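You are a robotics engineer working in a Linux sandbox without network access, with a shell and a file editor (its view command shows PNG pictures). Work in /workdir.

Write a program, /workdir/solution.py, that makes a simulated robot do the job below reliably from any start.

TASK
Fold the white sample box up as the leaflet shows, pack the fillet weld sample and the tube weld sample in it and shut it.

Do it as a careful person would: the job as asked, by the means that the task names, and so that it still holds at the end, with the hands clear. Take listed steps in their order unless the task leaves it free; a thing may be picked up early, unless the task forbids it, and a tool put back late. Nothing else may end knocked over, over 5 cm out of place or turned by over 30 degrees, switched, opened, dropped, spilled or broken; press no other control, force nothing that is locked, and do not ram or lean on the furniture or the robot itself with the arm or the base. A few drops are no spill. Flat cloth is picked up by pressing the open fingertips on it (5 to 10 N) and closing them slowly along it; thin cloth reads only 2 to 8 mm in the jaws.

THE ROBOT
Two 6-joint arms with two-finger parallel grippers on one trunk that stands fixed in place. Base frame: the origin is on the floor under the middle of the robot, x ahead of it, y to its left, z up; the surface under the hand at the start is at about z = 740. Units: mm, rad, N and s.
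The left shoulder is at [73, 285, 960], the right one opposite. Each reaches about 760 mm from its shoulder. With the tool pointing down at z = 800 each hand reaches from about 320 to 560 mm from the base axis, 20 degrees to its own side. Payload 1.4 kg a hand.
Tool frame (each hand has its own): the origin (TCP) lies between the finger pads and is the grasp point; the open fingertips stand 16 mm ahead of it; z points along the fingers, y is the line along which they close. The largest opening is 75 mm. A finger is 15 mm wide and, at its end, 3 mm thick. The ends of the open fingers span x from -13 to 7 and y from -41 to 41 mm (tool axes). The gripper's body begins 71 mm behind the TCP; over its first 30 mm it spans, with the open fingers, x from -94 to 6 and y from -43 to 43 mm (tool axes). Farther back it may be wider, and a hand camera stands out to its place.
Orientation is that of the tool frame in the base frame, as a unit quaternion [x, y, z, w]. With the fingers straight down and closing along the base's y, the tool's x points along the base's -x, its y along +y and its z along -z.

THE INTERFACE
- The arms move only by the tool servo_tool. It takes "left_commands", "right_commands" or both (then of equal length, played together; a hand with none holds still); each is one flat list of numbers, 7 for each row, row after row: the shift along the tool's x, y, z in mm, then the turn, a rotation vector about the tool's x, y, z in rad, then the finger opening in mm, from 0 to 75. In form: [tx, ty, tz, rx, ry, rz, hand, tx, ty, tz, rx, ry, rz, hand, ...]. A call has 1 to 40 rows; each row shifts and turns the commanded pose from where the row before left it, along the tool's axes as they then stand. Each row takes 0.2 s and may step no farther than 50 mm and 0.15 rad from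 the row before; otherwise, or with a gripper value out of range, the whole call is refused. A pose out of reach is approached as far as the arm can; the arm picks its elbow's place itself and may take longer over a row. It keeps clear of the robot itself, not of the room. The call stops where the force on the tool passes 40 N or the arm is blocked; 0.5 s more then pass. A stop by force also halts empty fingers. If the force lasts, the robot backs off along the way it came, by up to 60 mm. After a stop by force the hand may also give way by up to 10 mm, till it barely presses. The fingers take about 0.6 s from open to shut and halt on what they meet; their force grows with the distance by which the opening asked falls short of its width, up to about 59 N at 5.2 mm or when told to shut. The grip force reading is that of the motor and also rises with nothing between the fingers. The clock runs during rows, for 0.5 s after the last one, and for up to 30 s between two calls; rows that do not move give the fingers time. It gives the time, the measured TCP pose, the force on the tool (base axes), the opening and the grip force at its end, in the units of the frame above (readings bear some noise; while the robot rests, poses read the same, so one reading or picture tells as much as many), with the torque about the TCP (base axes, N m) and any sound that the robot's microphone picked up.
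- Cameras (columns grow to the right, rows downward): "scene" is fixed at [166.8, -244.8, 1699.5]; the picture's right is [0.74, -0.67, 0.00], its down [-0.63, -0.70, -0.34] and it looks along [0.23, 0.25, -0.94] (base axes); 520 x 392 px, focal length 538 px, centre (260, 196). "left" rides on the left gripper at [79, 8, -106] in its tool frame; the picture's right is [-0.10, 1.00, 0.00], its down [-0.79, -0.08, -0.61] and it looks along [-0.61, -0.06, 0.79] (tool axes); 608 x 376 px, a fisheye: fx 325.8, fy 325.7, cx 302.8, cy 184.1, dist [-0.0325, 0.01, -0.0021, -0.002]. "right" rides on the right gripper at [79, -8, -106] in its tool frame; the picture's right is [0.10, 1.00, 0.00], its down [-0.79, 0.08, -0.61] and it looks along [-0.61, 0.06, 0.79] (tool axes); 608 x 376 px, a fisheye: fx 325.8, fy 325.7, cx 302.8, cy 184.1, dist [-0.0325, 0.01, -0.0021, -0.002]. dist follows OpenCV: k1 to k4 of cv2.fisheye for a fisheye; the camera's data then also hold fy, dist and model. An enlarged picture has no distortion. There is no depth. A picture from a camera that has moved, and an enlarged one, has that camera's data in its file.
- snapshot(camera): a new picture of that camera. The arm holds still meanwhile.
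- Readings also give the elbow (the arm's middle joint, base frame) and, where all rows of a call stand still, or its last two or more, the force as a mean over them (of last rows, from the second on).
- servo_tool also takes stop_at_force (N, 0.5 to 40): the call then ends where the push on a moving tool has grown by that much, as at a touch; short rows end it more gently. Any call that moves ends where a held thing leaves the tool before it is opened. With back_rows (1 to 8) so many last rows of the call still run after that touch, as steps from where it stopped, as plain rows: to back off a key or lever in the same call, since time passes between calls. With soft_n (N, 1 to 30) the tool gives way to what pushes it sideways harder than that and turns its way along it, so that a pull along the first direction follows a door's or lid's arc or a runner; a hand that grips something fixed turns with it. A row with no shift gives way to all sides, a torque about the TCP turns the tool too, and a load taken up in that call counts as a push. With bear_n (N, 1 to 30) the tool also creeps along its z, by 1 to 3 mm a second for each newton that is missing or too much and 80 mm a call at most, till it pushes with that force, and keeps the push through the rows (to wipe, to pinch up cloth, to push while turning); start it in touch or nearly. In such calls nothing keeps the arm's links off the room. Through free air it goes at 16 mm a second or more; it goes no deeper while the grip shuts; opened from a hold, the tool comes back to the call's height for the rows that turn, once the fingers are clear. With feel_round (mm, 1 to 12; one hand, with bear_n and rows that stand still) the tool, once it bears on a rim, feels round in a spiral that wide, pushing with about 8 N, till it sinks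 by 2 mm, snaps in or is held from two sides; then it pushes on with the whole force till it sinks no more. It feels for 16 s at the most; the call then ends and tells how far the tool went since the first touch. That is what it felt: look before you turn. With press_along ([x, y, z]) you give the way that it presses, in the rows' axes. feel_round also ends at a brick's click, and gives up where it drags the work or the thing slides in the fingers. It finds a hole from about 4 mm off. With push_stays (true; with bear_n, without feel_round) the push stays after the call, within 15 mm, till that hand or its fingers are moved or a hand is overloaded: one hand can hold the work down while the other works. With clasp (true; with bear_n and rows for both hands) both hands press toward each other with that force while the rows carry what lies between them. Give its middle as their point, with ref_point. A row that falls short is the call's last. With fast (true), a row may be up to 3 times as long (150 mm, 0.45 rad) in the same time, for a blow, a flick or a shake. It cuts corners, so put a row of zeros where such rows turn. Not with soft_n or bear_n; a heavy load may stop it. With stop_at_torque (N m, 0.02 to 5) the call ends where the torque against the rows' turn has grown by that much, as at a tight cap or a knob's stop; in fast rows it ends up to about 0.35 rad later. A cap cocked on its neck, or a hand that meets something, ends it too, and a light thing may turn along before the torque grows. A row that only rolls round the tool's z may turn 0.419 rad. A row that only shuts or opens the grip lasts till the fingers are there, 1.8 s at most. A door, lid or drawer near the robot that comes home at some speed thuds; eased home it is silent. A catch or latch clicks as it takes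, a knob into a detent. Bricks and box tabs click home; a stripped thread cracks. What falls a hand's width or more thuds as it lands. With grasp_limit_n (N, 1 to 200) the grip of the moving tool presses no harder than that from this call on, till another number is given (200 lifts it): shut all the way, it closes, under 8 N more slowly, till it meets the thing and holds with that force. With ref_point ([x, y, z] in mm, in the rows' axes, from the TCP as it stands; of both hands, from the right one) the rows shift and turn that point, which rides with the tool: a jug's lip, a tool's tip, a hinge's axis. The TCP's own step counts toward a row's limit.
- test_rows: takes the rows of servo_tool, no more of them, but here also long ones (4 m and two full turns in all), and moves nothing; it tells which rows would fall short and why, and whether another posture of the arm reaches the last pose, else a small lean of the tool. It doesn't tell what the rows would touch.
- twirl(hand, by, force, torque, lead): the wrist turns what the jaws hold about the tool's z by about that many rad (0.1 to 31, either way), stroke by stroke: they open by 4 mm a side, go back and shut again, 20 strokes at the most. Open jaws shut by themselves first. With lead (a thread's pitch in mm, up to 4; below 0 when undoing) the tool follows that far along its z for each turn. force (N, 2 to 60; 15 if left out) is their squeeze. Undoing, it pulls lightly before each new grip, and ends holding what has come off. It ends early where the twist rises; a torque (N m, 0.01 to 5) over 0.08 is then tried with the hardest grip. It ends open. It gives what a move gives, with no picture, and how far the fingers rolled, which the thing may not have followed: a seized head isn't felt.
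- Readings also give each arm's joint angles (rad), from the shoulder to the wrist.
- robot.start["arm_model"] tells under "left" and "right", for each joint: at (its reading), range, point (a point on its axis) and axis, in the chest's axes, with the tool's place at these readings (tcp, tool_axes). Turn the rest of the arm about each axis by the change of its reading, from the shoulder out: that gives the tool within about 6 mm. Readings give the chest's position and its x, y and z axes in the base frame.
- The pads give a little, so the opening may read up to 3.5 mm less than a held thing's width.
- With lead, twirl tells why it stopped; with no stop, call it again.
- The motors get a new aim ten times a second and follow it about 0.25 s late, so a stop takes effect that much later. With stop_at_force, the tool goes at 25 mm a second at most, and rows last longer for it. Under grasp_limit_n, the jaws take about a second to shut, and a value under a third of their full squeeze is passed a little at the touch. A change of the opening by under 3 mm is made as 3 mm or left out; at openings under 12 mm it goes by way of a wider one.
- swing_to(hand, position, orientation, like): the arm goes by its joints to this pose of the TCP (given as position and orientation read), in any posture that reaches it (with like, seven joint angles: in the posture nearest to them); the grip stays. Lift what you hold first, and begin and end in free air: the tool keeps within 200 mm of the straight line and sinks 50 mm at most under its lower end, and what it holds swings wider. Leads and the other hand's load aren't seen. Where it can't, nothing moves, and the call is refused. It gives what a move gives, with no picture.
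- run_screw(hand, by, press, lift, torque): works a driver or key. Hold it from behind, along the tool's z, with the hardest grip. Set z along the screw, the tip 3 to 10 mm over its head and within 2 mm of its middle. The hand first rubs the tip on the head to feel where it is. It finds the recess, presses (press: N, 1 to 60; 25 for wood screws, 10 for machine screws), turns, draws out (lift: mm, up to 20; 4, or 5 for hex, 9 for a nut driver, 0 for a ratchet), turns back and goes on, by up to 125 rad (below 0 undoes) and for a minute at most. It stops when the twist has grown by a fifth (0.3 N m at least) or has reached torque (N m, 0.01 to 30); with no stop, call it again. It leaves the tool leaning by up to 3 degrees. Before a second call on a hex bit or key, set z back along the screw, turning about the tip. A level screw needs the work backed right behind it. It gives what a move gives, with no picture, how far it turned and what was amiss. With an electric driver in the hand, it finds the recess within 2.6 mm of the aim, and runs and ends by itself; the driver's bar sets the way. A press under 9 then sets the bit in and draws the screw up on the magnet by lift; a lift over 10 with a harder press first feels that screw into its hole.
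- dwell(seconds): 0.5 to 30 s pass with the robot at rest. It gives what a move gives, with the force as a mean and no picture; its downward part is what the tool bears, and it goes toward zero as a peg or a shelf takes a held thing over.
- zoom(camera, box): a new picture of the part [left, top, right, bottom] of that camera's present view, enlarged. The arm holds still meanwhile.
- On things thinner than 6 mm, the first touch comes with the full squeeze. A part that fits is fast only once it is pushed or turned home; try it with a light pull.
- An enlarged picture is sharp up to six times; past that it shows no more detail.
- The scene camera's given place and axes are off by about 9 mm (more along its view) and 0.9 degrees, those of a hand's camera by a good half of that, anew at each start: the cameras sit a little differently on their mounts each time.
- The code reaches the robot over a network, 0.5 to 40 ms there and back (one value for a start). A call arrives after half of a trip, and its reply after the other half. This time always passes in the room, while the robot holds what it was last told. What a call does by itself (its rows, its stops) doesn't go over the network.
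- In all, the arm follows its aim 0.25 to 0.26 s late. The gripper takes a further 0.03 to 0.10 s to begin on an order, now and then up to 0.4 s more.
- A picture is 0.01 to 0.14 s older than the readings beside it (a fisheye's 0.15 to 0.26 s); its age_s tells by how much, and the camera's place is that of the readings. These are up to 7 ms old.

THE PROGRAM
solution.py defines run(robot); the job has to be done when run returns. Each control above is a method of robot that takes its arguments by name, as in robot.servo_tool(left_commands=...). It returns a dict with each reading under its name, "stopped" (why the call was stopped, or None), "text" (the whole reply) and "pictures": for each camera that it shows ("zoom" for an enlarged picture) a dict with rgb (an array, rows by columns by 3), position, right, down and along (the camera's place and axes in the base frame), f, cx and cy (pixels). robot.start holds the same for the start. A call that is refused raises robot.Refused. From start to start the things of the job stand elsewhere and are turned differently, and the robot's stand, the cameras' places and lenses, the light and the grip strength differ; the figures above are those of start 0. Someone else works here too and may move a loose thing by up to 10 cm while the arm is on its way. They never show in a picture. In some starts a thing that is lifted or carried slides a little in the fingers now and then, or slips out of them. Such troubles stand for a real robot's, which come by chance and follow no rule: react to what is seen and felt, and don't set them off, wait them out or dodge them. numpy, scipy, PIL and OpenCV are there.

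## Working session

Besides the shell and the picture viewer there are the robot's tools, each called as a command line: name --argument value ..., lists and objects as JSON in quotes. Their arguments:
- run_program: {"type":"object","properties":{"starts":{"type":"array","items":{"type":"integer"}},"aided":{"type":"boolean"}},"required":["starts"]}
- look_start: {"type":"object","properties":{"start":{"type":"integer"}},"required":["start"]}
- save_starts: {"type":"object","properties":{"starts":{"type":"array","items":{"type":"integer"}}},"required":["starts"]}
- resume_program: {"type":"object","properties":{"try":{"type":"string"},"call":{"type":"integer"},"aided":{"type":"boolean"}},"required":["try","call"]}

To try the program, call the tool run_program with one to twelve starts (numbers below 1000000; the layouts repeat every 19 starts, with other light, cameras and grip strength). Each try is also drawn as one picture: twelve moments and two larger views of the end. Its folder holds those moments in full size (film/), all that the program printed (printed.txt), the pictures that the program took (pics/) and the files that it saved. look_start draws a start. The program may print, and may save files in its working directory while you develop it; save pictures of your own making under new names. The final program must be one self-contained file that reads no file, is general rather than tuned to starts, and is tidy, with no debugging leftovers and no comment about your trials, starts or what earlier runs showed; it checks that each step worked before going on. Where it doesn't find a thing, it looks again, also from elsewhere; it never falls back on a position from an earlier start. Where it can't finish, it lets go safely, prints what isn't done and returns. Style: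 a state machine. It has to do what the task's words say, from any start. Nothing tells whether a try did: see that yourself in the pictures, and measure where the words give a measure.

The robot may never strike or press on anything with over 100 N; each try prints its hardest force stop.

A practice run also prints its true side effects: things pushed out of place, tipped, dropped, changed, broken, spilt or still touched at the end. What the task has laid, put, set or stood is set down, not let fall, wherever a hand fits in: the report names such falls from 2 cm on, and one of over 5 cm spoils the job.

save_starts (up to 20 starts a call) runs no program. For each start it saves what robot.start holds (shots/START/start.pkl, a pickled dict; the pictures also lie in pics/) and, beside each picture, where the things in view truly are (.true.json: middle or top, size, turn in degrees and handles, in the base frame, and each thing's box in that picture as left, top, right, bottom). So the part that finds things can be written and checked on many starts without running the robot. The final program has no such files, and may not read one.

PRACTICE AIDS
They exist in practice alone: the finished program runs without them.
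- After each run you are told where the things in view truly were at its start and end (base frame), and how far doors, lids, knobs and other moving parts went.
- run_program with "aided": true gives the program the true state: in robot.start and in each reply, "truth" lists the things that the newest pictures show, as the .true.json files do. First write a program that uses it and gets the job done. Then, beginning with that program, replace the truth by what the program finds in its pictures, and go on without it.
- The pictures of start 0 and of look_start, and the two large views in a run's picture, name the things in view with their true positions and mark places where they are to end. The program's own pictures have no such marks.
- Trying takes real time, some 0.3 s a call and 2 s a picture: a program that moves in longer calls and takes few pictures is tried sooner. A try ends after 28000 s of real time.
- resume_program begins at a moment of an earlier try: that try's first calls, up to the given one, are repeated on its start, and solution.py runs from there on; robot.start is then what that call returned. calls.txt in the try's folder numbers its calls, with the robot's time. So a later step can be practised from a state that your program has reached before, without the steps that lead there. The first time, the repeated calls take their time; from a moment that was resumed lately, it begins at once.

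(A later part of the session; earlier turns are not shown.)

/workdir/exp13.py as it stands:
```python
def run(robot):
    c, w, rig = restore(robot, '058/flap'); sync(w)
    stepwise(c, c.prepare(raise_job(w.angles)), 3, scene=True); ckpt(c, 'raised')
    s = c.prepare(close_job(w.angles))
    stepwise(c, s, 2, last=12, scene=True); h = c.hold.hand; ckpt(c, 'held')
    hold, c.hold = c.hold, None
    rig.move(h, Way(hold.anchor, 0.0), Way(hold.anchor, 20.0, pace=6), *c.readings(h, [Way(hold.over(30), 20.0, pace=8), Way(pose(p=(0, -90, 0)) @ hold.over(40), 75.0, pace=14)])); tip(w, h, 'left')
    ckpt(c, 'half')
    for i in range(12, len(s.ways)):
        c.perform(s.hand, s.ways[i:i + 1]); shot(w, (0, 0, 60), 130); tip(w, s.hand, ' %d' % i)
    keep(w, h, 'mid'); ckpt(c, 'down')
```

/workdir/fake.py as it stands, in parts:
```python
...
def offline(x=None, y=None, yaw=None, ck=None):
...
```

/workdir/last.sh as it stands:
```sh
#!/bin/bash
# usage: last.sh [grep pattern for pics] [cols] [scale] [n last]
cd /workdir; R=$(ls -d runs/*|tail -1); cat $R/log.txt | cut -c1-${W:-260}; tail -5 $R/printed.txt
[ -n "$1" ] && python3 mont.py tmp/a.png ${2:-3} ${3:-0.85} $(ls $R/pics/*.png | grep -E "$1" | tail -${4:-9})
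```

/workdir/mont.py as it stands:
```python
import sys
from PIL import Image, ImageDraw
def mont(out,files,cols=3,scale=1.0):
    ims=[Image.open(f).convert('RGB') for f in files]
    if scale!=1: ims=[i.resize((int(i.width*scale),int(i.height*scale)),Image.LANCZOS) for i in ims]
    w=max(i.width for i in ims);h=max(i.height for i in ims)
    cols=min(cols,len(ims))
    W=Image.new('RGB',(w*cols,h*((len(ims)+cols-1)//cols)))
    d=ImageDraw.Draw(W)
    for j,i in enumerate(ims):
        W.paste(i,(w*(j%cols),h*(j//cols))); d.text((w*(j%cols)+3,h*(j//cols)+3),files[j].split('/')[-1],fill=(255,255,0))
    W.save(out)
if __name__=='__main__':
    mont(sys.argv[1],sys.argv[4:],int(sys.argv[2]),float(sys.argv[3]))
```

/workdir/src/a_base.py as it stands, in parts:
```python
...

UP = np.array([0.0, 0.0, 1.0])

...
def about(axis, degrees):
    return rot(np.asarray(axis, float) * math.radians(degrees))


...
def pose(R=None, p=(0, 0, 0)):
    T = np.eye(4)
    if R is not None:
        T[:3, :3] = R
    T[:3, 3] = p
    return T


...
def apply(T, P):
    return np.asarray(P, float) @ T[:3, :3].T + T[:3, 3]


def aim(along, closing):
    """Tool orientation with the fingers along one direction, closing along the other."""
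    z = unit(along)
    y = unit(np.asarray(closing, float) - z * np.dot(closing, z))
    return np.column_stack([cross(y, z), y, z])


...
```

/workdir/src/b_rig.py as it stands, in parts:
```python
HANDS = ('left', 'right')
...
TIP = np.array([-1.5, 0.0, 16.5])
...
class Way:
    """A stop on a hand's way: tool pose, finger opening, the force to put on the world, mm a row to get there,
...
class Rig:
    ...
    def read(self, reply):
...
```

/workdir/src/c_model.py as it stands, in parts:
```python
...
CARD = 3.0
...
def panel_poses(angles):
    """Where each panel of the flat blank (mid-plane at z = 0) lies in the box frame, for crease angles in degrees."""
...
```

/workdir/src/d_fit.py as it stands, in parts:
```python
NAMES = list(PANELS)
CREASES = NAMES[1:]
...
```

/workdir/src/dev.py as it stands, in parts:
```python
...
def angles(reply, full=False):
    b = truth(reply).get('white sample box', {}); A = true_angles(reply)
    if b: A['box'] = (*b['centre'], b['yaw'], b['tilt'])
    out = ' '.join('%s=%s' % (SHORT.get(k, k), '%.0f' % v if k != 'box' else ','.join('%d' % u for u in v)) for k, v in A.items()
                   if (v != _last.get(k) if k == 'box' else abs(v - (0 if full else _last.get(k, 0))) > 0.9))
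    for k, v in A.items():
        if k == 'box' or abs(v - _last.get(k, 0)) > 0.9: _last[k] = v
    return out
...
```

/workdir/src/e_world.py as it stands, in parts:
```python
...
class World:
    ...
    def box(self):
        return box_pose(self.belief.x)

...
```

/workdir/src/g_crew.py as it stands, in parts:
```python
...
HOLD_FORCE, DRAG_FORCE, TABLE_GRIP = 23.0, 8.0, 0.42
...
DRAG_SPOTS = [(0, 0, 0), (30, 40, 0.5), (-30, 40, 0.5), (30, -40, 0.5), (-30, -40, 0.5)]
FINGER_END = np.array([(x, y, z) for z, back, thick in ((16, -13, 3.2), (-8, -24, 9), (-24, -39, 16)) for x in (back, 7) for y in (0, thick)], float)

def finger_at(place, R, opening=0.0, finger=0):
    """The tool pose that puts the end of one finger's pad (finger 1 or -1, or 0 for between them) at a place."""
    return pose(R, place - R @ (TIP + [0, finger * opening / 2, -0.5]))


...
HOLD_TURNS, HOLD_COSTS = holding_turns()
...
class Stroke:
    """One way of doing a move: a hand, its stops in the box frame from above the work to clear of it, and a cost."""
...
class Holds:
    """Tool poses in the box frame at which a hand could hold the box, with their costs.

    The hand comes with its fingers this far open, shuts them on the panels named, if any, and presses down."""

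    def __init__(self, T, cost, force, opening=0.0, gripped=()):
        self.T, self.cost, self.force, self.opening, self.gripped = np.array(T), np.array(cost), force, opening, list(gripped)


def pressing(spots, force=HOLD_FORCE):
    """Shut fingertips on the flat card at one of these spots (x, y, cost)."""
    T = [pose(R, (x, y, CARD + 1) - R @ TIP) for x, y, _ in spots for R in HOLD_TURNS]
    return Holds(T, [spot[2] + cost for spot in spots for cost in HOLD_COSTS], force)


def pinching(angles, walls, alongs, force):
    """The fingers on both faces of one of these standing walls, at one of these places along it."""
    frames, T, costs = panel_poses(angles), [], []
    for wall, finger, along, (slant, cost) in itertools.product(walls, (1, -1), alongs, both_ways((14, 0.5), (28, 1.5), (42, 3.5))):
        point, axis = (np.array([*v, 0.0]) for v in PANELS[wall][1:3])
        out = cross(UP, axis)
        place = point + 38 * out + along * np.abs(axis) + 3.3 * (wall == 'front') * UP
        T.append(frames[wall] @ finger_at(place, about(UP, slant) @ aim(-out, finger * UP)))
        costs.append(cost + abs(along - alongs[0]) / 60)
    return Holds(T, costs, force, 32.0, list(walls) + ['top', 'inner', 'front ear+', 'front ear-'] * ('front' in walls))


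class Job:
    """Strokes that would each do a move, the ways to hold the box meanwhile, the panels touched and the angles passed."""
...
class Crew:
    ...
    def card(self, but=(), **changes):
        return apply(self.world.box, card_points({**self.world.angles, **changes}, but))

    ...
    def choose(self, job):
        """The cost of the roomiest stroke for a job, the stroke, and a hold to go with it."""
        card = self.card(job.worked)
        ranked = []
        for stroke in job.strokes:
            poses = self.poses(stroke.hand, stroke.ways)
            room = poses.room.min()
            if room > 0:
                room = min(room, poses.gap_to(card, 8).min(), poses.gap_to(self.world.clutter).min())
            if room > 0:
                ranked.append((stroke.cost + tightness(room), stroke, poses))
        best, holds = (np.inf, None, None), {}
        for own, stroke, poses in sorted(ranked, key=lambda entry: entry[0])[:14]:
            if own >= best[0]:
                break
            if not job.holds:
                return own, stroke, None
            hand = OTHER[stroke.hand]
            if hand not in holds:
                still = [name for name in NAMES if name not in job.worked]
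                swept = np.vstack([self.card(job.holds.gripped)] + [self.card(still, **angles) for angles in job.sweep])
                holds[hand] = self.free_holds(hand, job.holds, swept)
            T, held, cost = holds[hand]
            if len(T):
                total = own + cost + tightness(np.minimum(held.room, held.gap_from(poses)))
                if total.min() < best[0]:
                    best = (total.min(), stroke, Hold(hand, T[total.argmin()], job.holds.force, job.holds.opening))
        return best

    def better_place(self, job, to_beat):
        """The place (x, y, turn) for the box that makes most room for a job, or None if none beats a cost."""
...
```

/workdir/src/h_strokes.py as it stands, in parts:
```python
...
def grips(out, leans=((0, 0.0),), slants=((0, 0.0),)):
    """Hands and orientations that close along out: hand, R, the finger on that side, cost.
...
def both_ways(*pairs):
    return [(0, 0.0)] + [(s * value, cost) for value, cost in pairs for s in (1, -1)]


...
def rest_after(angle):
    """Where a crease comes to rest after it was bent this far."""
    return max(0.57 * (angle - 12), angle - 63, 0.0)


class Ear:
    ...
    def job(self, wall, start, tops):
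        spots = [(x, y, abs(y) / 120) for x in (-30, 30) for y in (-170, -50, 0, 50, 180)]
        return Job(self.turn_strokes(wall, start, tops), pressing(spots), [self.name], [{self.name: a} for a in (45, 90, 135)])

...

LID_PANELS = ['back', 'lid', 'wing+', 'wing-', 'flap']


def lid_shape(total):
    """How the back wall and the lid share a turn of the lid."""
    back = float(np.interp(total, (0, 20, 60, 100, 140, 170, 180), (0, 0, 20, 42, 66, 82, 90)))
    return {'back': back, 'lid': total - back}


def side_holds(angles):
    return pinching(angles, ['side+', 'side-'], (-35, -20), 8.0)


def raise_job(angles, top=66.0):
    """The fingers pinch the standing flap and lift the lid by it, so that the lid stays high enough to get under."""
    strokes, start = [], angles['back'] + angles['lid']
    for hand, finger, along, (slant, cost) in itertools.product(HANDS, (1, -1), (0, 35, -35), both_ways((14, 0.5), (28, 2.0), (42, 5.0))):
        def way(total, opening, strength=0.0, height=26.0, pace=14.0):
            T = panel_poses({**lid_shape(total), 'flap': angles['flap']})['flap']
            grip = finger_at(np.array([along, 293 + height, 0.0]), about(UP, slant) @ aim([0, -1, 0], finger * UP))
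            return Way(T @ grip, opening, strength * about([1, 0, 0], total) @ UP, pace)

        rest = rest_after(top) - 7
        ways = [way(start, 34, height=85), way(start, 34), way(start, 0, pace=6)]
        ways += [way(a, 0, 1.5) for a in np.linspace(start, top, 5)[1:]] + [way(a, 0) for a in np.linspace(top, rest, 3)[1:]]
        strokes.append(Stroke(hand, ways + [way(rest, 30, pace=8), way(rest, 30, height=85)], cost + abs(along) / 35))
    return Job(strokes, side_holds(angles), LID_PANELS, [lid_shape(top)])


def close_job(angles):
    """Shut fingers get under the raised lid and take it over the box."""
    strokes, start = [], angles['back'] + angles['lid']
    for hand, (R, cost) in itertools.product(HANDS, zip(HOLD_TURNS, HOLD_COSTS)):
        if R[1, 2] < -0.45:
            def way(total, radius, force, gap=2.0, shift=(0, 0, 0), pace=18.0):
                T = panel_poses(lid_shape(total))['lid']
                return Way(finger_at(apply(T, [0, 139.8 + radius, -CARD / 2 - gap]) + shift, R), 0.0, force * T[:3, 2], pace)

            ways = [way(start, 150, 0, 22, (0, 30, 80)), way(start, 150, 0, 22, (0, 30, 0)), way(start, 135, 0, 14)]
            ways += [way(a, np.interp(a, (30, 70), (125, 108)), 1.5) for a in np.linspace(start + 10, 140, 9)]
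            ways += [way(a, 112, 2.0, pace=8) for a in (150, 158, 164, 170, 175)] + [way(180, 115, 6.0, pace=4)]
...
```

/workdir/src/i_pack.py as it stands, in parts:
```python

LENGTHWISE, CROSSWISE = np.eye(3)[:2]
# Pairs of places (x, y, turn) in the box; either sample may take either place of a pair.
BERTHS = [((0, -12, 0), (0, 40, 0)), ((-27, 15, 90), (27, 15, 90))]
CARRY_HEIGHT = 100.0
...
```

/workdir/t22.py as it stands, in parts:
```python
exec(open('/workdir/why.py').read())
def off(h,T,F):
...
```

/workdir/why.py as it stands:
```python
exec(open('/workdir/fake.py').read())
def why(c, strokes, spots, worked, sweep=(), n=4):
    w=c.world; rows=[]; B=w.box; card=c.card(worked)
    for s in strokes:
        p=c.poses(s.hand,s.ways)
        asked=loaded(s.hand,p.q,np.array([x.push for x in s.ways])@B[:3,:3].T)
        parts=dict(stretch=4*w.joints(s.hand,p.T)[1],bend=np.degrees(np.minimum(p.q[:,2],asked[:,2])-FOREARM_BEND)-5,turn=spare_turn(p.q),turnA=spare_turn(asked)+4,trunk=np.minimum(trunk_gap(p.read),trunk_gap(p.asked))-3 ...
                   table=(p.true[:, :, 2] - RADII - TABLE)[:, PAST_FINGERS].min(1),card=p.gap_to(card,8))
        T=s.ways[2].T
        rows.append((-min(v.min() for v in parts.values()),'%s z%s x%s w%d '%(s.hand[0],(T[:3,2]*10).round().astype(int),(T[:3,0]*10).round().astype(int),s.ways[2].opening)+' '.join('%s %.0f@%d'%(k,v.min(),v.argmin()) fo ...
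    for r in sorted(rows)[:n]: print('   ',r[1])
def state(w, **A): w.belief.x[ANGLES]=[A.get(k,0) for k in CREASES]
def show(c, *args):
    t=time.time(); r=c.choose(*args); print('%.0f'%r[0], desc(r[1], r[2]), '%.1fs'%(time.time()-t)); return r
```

```bash
cd /workdir; W=200 ./last.sh "zoom" 4 0.6 12 | grep -v "  look"
```

```text
  RESEED, share 0.19
stroke left z[ 7  0 -7] x[-7  0 -7] hold [ 77. -35.] z[  0   2 -10] felt [-1.  0. -5.]
 3 l tip [ -0.5 282.6  67.4] w 2 miss [ 0 -3  3] felt [ 0 -1  2] | S+=90 S-=89 be+=78 fe+=90 F=90 T=89 I=91 B=7 L=7 w+=90 w-=90 fl=94 box=391,-103,741,-14,0
 6 l tip [  0.8 174.4 168.4] w 2 miss [-1 -1  6] felt [-2 -2  3] | be-=78 L=56 fl=86 box=392,-103,742,-15,0
 9 l tip [  0.3 269.8  87.1] w 30 miss [ 0 -1  2] felt [0 0 0] | B=-0 L=20 fl=91 box=392,-103,741,-15,0
 10 l tip [  2.  245.5 140.8] w 30 miss [-2 -1  2] felt [-2 -1  3] | 
CKPT raised call 408 S+=90 S-=89 be+=78 fe+=90 F=90 T=89 I=91 L=20 w+=90 w-=90 fl=91
  RESEED, share 0.50
stroke left z[ 3 -5 -8] x[ 1  9 -5] hold [ 77. -35.] z[  0   2 -10] felt [-0.  0. -8.]
 2 l tip [ -2.9 293.8  33. ] w 0 miss [  3 -21   0] felt [ 3 -4 -5] | fl=95 box=392,-104,741,-15,0
 4 l tip [  2.2 237.7 100.1] w 0 miss [ -2 -11  -6] felt [ 3 -4 -5] | L=53 fl=92 box=392,-108,741,-16,0
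 6 l tip [  1.6 166.5 133.3] w 0 miss [-2  5 -4] felt [ 2 -1 -3] | B=4 L=78
 8 l tip [  1.2 111.5 147. ] w 0 miss [-1  1  0] felt [ 2 -2 -2] | be-=81 B=11 L=91
 10 l tip [  5.   95.4 147.5] w 0 miss [ -5 -43  -8] felt [ 4 -9 -8] | be+=110 be-=107 B=15 L=90 w+=91 box=393,-114,741,-16,0
 11 l tip [  5.4  39.2 120.8] w 0 miss [ -5 -14   6] felt [ 0 -3 -1] | be+=139 be-=140 B=27 L=106 w+=122 w-=120
CKPT held call 428 S+=90 be+=139 be-=140 fe+=90 F=90 T=88 I=91 B=27 L=106 w+=122 w-=120 fl=92
left r tip [  74.9 -138.8   80.6] w 75 miss [ 2  4 -1] felt [ 0  1 -2] | B=26 L=108 box=391,-118,741,-15,0
CKPT half call 429 S-=89 be+=139 be-=140 fe+=90 F=90 T=88 I=91 B=26 L=108 w+=122 w-=121 fl=91
 12 l tip [  1.2  11.8 112. ] w 0 miss [-1 -7  4] felt [ 0 -2 -2] | be+=141 be-=142 L=114 w+=127 w-=125 box=386,-130,741,-15,0
 13 l tip [ 0.8  0.6 98.9] w 0 miss [-1 -7  4] felt [ 0 -1 -1] | be+=161 be-=151 L=121 w+=116 w-=126
 14 l tip [ 1.1 -6.6 89.1] w 0 miss [-1 -7  4] felt [ 1 -2 -3] | be+=170 be-=168 L=125 w+=109 w-=110
 15 l tip [  0.6 -15.1  82.5] w 0 miss [-1 -5  0] felt [ 1 -2 -4] | be+=172 be-=171
 16 l tip [  1.6 -19.   80.1] w 0 miss [-2 -7 -7] felt [ 2 -3 -6] | box=386,-131,741,-15,0
 17 l tip [  0.6 -20.5  76.6] w 0 miss [ -1 -13 -13] felt [  4  -5 -14] | w+=111
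CKPT down call 442 S+=89 S-=89 be+=172 be-=172 fe+=90 F=90 T=88 I=91 B=36 L=126 w+=111 w-=111 fl=91
```

View /workdir/tmp/a.png

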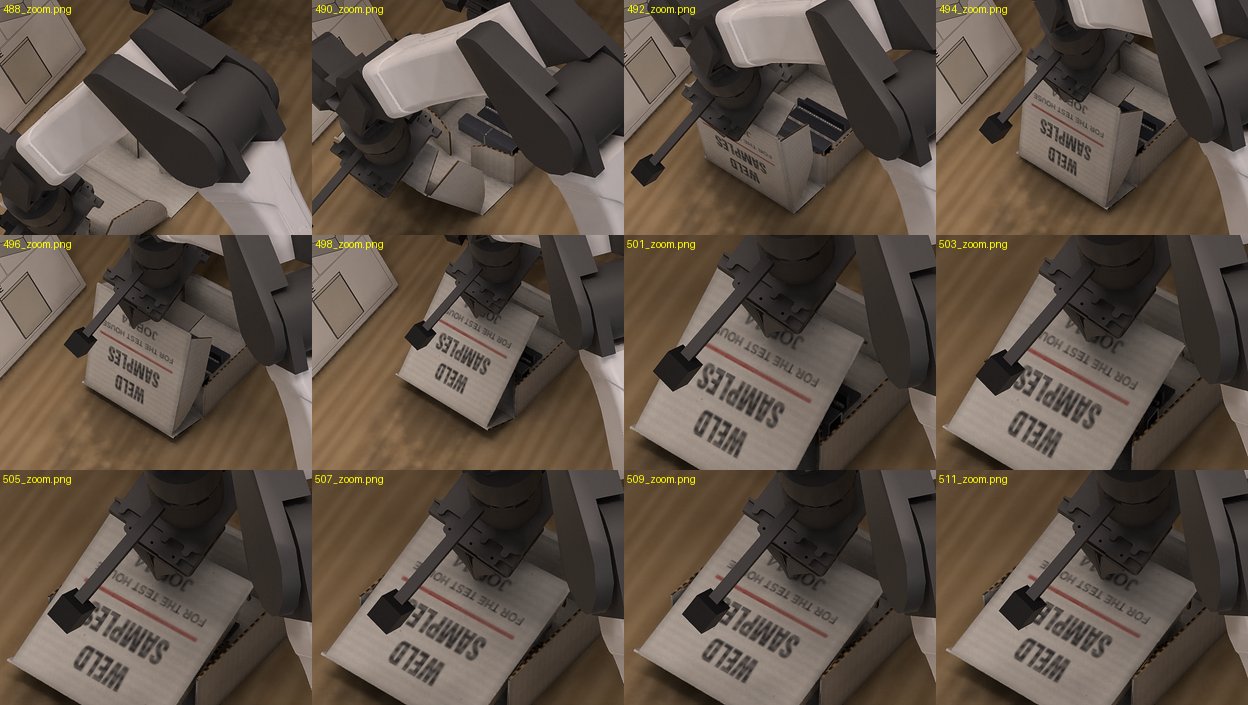

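```bash
cd /workdir
python3 - <<'E'
s=open('src/g_crew.py').read()
s=s.replace('''def pressing(spots, force=HOLD_FORCE):
    """Shut fingertips on the flat card at one of these spots (x, y, cost)."""
    T = [pose(R, (x, y, CARD + 1) - R @ TIP) for x, y, _ in spots for R in HOLD_TURNS]
    return Holds(T, [spot[2] + cost for spot in spots for cost in HOLD_COSTS], force)
''','''def pressing(spots, force=HOLD_FORCE, height=CARD + 1, turns=slice(None)):
    """Shut fingertips on the card at one of these spots (x, y, cost)."""
    T = [pose(R, (x, y, height) - R @ TIP) for x, y, _ in spots for R in HOLD_TURNS[turns]]
    return Holds(T, [spot[2] + cost for spot in spots for cost in HOLD_COSTS[turns]], force)
''')
s=s.replace('''                still = [name for name in NAMES if name not in job.worked]
                swept = np.vstack([self.card(job.holds.gripped)] + [self.card(still, **angles) for angles in job.sweep])
''','''                swept = np.vstack([self.card(job.holds.touched, **angles) for angles in [{}, *job.sweep]])
                swept = swept[np.unique(swept.round(), axis=0, return_index=True)[1]]
''')
s=s.replace("opening=0.0, gripped=()):","opening=0.0, touched=()):").replace("self.opening, self.gripped = np.array(T), np.array(cost), force, opening, list(gripped)","self.opening, self.touched = np.array(T), np.array(cost), force, opening, list(touched)").replace("holds.gripped","holds.touched")
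s=s.replace("The hand comes with its fingers this far open, shuts them on the panels named, if any, and presses down.","The hand comes with its fingers this far open, shuts them and presses down; the panels that it touches are no obstacles.")
s=s.replace("['top', 'inner', 'front ear+', 'front ear-'] * ('front' in walls)","ROLL * ('front' in walls)").replace("FINGER_END = ","ROLL = ['front', 'top', 'inner', 'front ear+', 'front ear-']\nFINGER_END = ",1)
s=s.replace("for cost in HOLD_COSTS[turns]], force)","for cost in HOLD_COSTS[turns]], force, 0.0, ROLL * (height > 20))")
open('src/g_crew.py','w').write(s)
s=open('src/i_pack.py').read()
s=s.replace("BERTHS = [((0, -12, 0), (0, 40, 0)), ((-27, 15, 90), (27, 15, 90))]","BERTHS = [((0, -32, 0), (0, 40, 0)), ((-34, 8, 90), (34, 8, 90))]")
open('src/i_pack.py','w').write(s)
s=open('src/h_strokes.py').read()
s=s[:s.index("LID_PANELS =")]+'''LID_PANELS = ['back', 'lid', 'wing+', 'wing-', 'flap']
RIM, RIM_FORCE = 62.0, 14.0


def raise_job(angles, spots, top=82.0):
    """The fingers pinch a standing wing near the lid's crease and take the back wall up by it."""
    strokes = []
    for hand, side, finger, slant in itertools.product(HANDS, (1, -1), (1, -1), (20, 32, 44, 56)):
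        wing = 'wing+' if side > 0 else 'wing-'

        def way(back, opening, strength=0.0, away=0.0, pace=12.0):
            T = panel_poses({**angles, 'back': back})[wing]
            grip = finger_at(np.array([side * 94.0, 195.0, 0.0]), about(UP, side * slant) @ aim([-side, 0, 0], finger * UP))
            return Way(T @ grip @ pose(p=-away * UP), opening, strength * about(LENGTHWISE, back) @ UP, pace)

        start, rest = angles['back'], rest_after(top)
        ways = [way(start, 32, away=65), way(start, 32), way(start, 0, pace=6)]
        ways += [way(a, 0, 2.5) for a in np.linspace(start, top, 6)[1:]] + [way(a, 0) for a in np.linspace(top, rest, 3)[1:]]
        strokes.append(Stroke(hand, ways + [way(rest, 28, pace=8), way(rest, 28, away=75)], 0.0))
    return Job(strokes, pressing(spots), ['wing+', 'wing-'], [{'back': top}])


def close_job(angles):
    """One finger gets under the lid and takes the back wall up; the other then presses the lid down over the box."""
    strokes = []
    for (hand, R, finger, cost), steep in itertools.product(grips(CROSSWISE, slants=both_ways((14, 0.5), (28, 2.0))), (48, 38)):
        def way(y, z, lean, opening=0.0, push=0.0, pace=14.0):
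            T = finger_at(np.array([0.0, y, z]), about(LENGTHWISE, -lean) @ R, opening, finger)
            return Way(T, opening, [0, -push, 0], pace, TIP + [0, finger * opening / 2, 0])

        def astride(lid, push, pace=6.0):
            """The rear finger on the back wall and the front one on the lid."""
            slope = math.radians(90 - lid)
            return way(83, 42, math.degrees(slope + math.asin(19.3 * math.cos(slope) / 75)), 75.0, push, pace)

        ways = [way(290, 110, steep), way(280, 34, steep, pace=24), way(190, 30, steep, pace=20), way(125, 30, steep, push=1.5),
                way(100, 38, steep, push=4), way(83, 42, steep, push=6), way(83, 42, steep, 40, 7, 6), way(83, 42, steep, 75, 7, 6)]
        ways += [astride(lid, push) for lid, push in ((60, 6), (60, 2), (70, 2), (80, 2), (90, 3))]
        strokes.append(Stroke(hand, ways, cost + (48 - steep) / 4))
    rim = pressing([(x, -78.5, abs(x) / 30) for x in (0, 25, -25)], RIM_FORCE, RIM, HOLD_TURNS[:, 1, 2] > 0.45)
    return Job(strokes, rim, LID_PANELS, [{'back': 90, 'lid': a} for a in (40, 60)])


def tucking(hold, lid, flap, gap=0.0):
    """The stop at which the holding hand's fingertips bear on the outside of the flap."""
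    place = apply(panel_poses({'back': 89, 'lid': lid, 'flap': flap})['flap'], [0, 293 + 32, -CARD / 2 - 4 - gap])
    return Way(finger_at(np.array([apply(hold.T, TIP)[0], place[1], max(place[2], RIM + 9)]), hold.T[:3, :3]), 0.0, pace=6)
'''
open('src/h_strokes.py','w').write(s)
s=open('src/i_pack.py').read(); open('src/i_pack.py','w').write(s.replace("LENGTHWISE, CROSSWISE = np.eye(3)[:2]\n",""))
s=open('src/a_base.py').read(); open('src/a_base.py','w').write(s.replace("UP = np.array([0.0, 0.0, 1.0])","LENGTHWISE, CROSSWISE, UP = np.eye(3)"))
E
cat > t21.py <<'E'
exec(open('/workdir/why.py').read())
c,w,rig=offline(ck='058/flap'); c.hold=None
for f,b in ((lambda A: raise_job(A,[(0,14,0)]),0),(close_job,40)):
    w.belief.x[3+CREASES.index('back')]=b; job=f(w.angles)
    r=show(c,job); cost=r[0]; t=time.time(); p=c.better_place(job,cost); print(p if p is None else p*[1,1,57.3], '%.0fs'%(time.time()-t))
    if p is not None: w.belief.x[:3]=p; r=show(c,job)
    if r[1]:
        for x in r[1].ways: print(apply(x.T,TIP), x.T[:3,2], x.opening)
E
python3 t21.py
```

```text
inf NONE 0.0s
None 1s
16 l z[ 2 -7 -6] x[-10  -2  -2] hold [  0. -78.] z[ 0  7 -7] x[0 7 7] 0.2s
None 3s
[  0.1 289.6 109.7] [ 0.2 -0.7 -0.6] 0.0
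[  0.1 279.6  33.7] [ 0.2 -0.7 -0.6] 0.0
[  0.1 189.6  29.7] [ 0.2 -0.7 -0.6] 0.0
[  0.1 124.6  29.7] [ 0.2 -0.7 -0.6] 0.0
[ 0.1 99.6 37.7] [ 0.2 -0.7 -0.6] 0.0
[ 0.1 82.6 41.7] [ 0.2 -0.7 -0.6] 0.0
[ 0.1 69.3 56.5] [ 0.2 -0.7 -0.6] 40
[ 0.1 57.5 69.5] [ 0.2 -0.7 -0.6] 75
[ 0.1 55.2 67.2] [ 0.2 -0.7 -0.7] 75.0
[ 0.1 55.2 67.2] [ 0.2 -0.7 -0.7] 75.0
[ 0.1 51.6 62.6] [ 0.2 -0.5 -0.8] 75.0
[ 0.1 48.7 57.2] [ 0.2 -0.4 -0.9] 75.0
[ 0.1 46.6 51.2] [ 0.2 -0.2 -0.9] 75.0
```

```bash
cd /workdir; cat > t21.py <<'E'
exec(open('/workdir/why.py').read())
c,w,rig=offline(ck='058/flap'); c.hold=None
job=raise_job(w.angles,[(0,14,0)])
why(c,job.strokes,None,job.worked,n=8)
for s in job.strokes[:1]+job.strokes[8:9]:
    for x in s.ways[:9]: print(apply(x.T,TIP), x.T[:3,2], x.opening)
E
python3 t21.py
```

```text
    l z[ 0 -8 -6] x[ 0  6 -8] w0 bend 13@7 turn -18@7 turnA -10@7 table 17@1
    l z[ 0 -8 -6] x[ 0 -6  8] w0 turn -36@7 turnA -32@7 table -17@1 card -10@1
    l z[ 0 -7 -7] x[ 0 -7  7] w0 turn -51@7 turnA -46@7 table 10@1 card -1@1
    l z[ 0 -5 -8] x[ 0 -8  5] w0 stretch -41@7 bend -5@7 turn -77@7 turnA -69@7 card 7@1
    l z[ 0 -7 -7] x[ 0  7 -7] w0 stretch -79@7 bend -5@7 turn -50@7 turnA -43@7
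    l z[ 0 -3 -9] x[ 0 -9  3] w0 stretch -147@7 bend -5@7 turn -95@7 turnA -88@7
    l z[ 0 -5 -8] x[ 0  8 -5] w0 stretch -174@7 bend -5@7 turn -65@7 turnA -59@7
    r z[ 0 -3 -9] x[ 0  9 -3] w0 stretch -220@0 bend -6@1 turn -82@0 turnA -78@0 card 18@7
[ 72.1 217.1  84.1] [-0.  -0.3 -0.9] 32
[ 72.  194.8  23. ] [-0.  -0.3 -0.9] 32
[ 72.  194.8  23. ] [-0.  -0.3 -0.9] 0
[ 72.  184.1  54.2] [-0.  -0.1 -1. ] 0
[ 72.  165.1  81. ] [-0.   0.2 -1. ] 0
[ 72.  139.3 101.4] [-0.   0.5 -0.9] 0
[ 72.  108.7 113.6] [-0.   0.7 -0.7] 0
[ 72.   76.  116.7] [-0.   0.9 -0.5] 0
[ 72.  117.7 111. ] [-0.   0.7 -0.8] 0
[-71.6 217.1  84.1] [-0.  -0.3 -0.9] 32
[-71.9 194.8  23. ] [-0.  -0.3 -0.9] 32
[-71.9 194.8  23. ] [-0.  -0.3 -0.9] 0
[-71.9 184.1  54.2] [-0.  -0.1 -1. ] 0
[-71.9 165.1  81. ] [-0.   0.2 -1. ] 0
[-71.9 139.3 101.4] [-0.   0.5 -0.9] 0
[-71.9 108.7 113.6] [-0.   0.7 -0.7] 0
[-71.9  76.  116.7] [-0.   0.9 -0.5] 0
[-71.9 117.7 111. ] [-0.   0.7 -0.8] 0
```

```bash
cd /workdir; ls; wc -l src/*.py; cat mk.sh; cat last.sh
```

```text
exp1.py
exp10.py
exp11.py
exp12.py
exp13.py
exp2.py
exp3.py
exp4.py
exp5.py
exp6.py
exp7.py
exp8.py
exp9.py
fake.py
geo.py
last.sh
layouts.txt
mk.sh
mont.py
pics
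rect.py
rect2.py
runs
shots
solution.py
src
start0
t1.py
t10.py
t11.py
t12.py
t13.py
t14.py
t15.py
t16.py
t17.py
t18.py
t19.py
t2.py
t20.py
t21.py
t22.py
t3.py
t4.py
t5.py
t6.py
t7.py
t8.py
t9.py
tmp
top.py
viz.py
why.py
  126 src/a_base.py
  164 src/b_rig.py
   88 src/c_model.py
  179 src/d_fit.py
  149 src/dev.py
  246 src/e_world.py
  122 src/f_plan.py
  406 src/g_crew.py
  213 src/h_strokes.py
   97 src/i_pack.py
 1790 total
#!/bin/bash
cd /workdir; cat src/[a-y]_*.py src/dev.py "$@" > solution.py; echo "run = guard(run)" >> solution.py; python3 -c "import ast;ast.parse(open('solution.py').read())"
#!/bin/bash
# usage: last.sh [grep pattern for pics] [cols] [scale] [n last]
cd /workdir; R=$(ls -d runs/*|tail -1); cat $R/log.txt | cut -c1-${W:-260}; tail -5 $R/printed.txt
[ -n "$1" ] && python3 mont.py tmp/a.png ${2:-3} ${3:-0.85} $(ls $R/pics/*.png | grep -E "$1" | tail -${4:-9})
```

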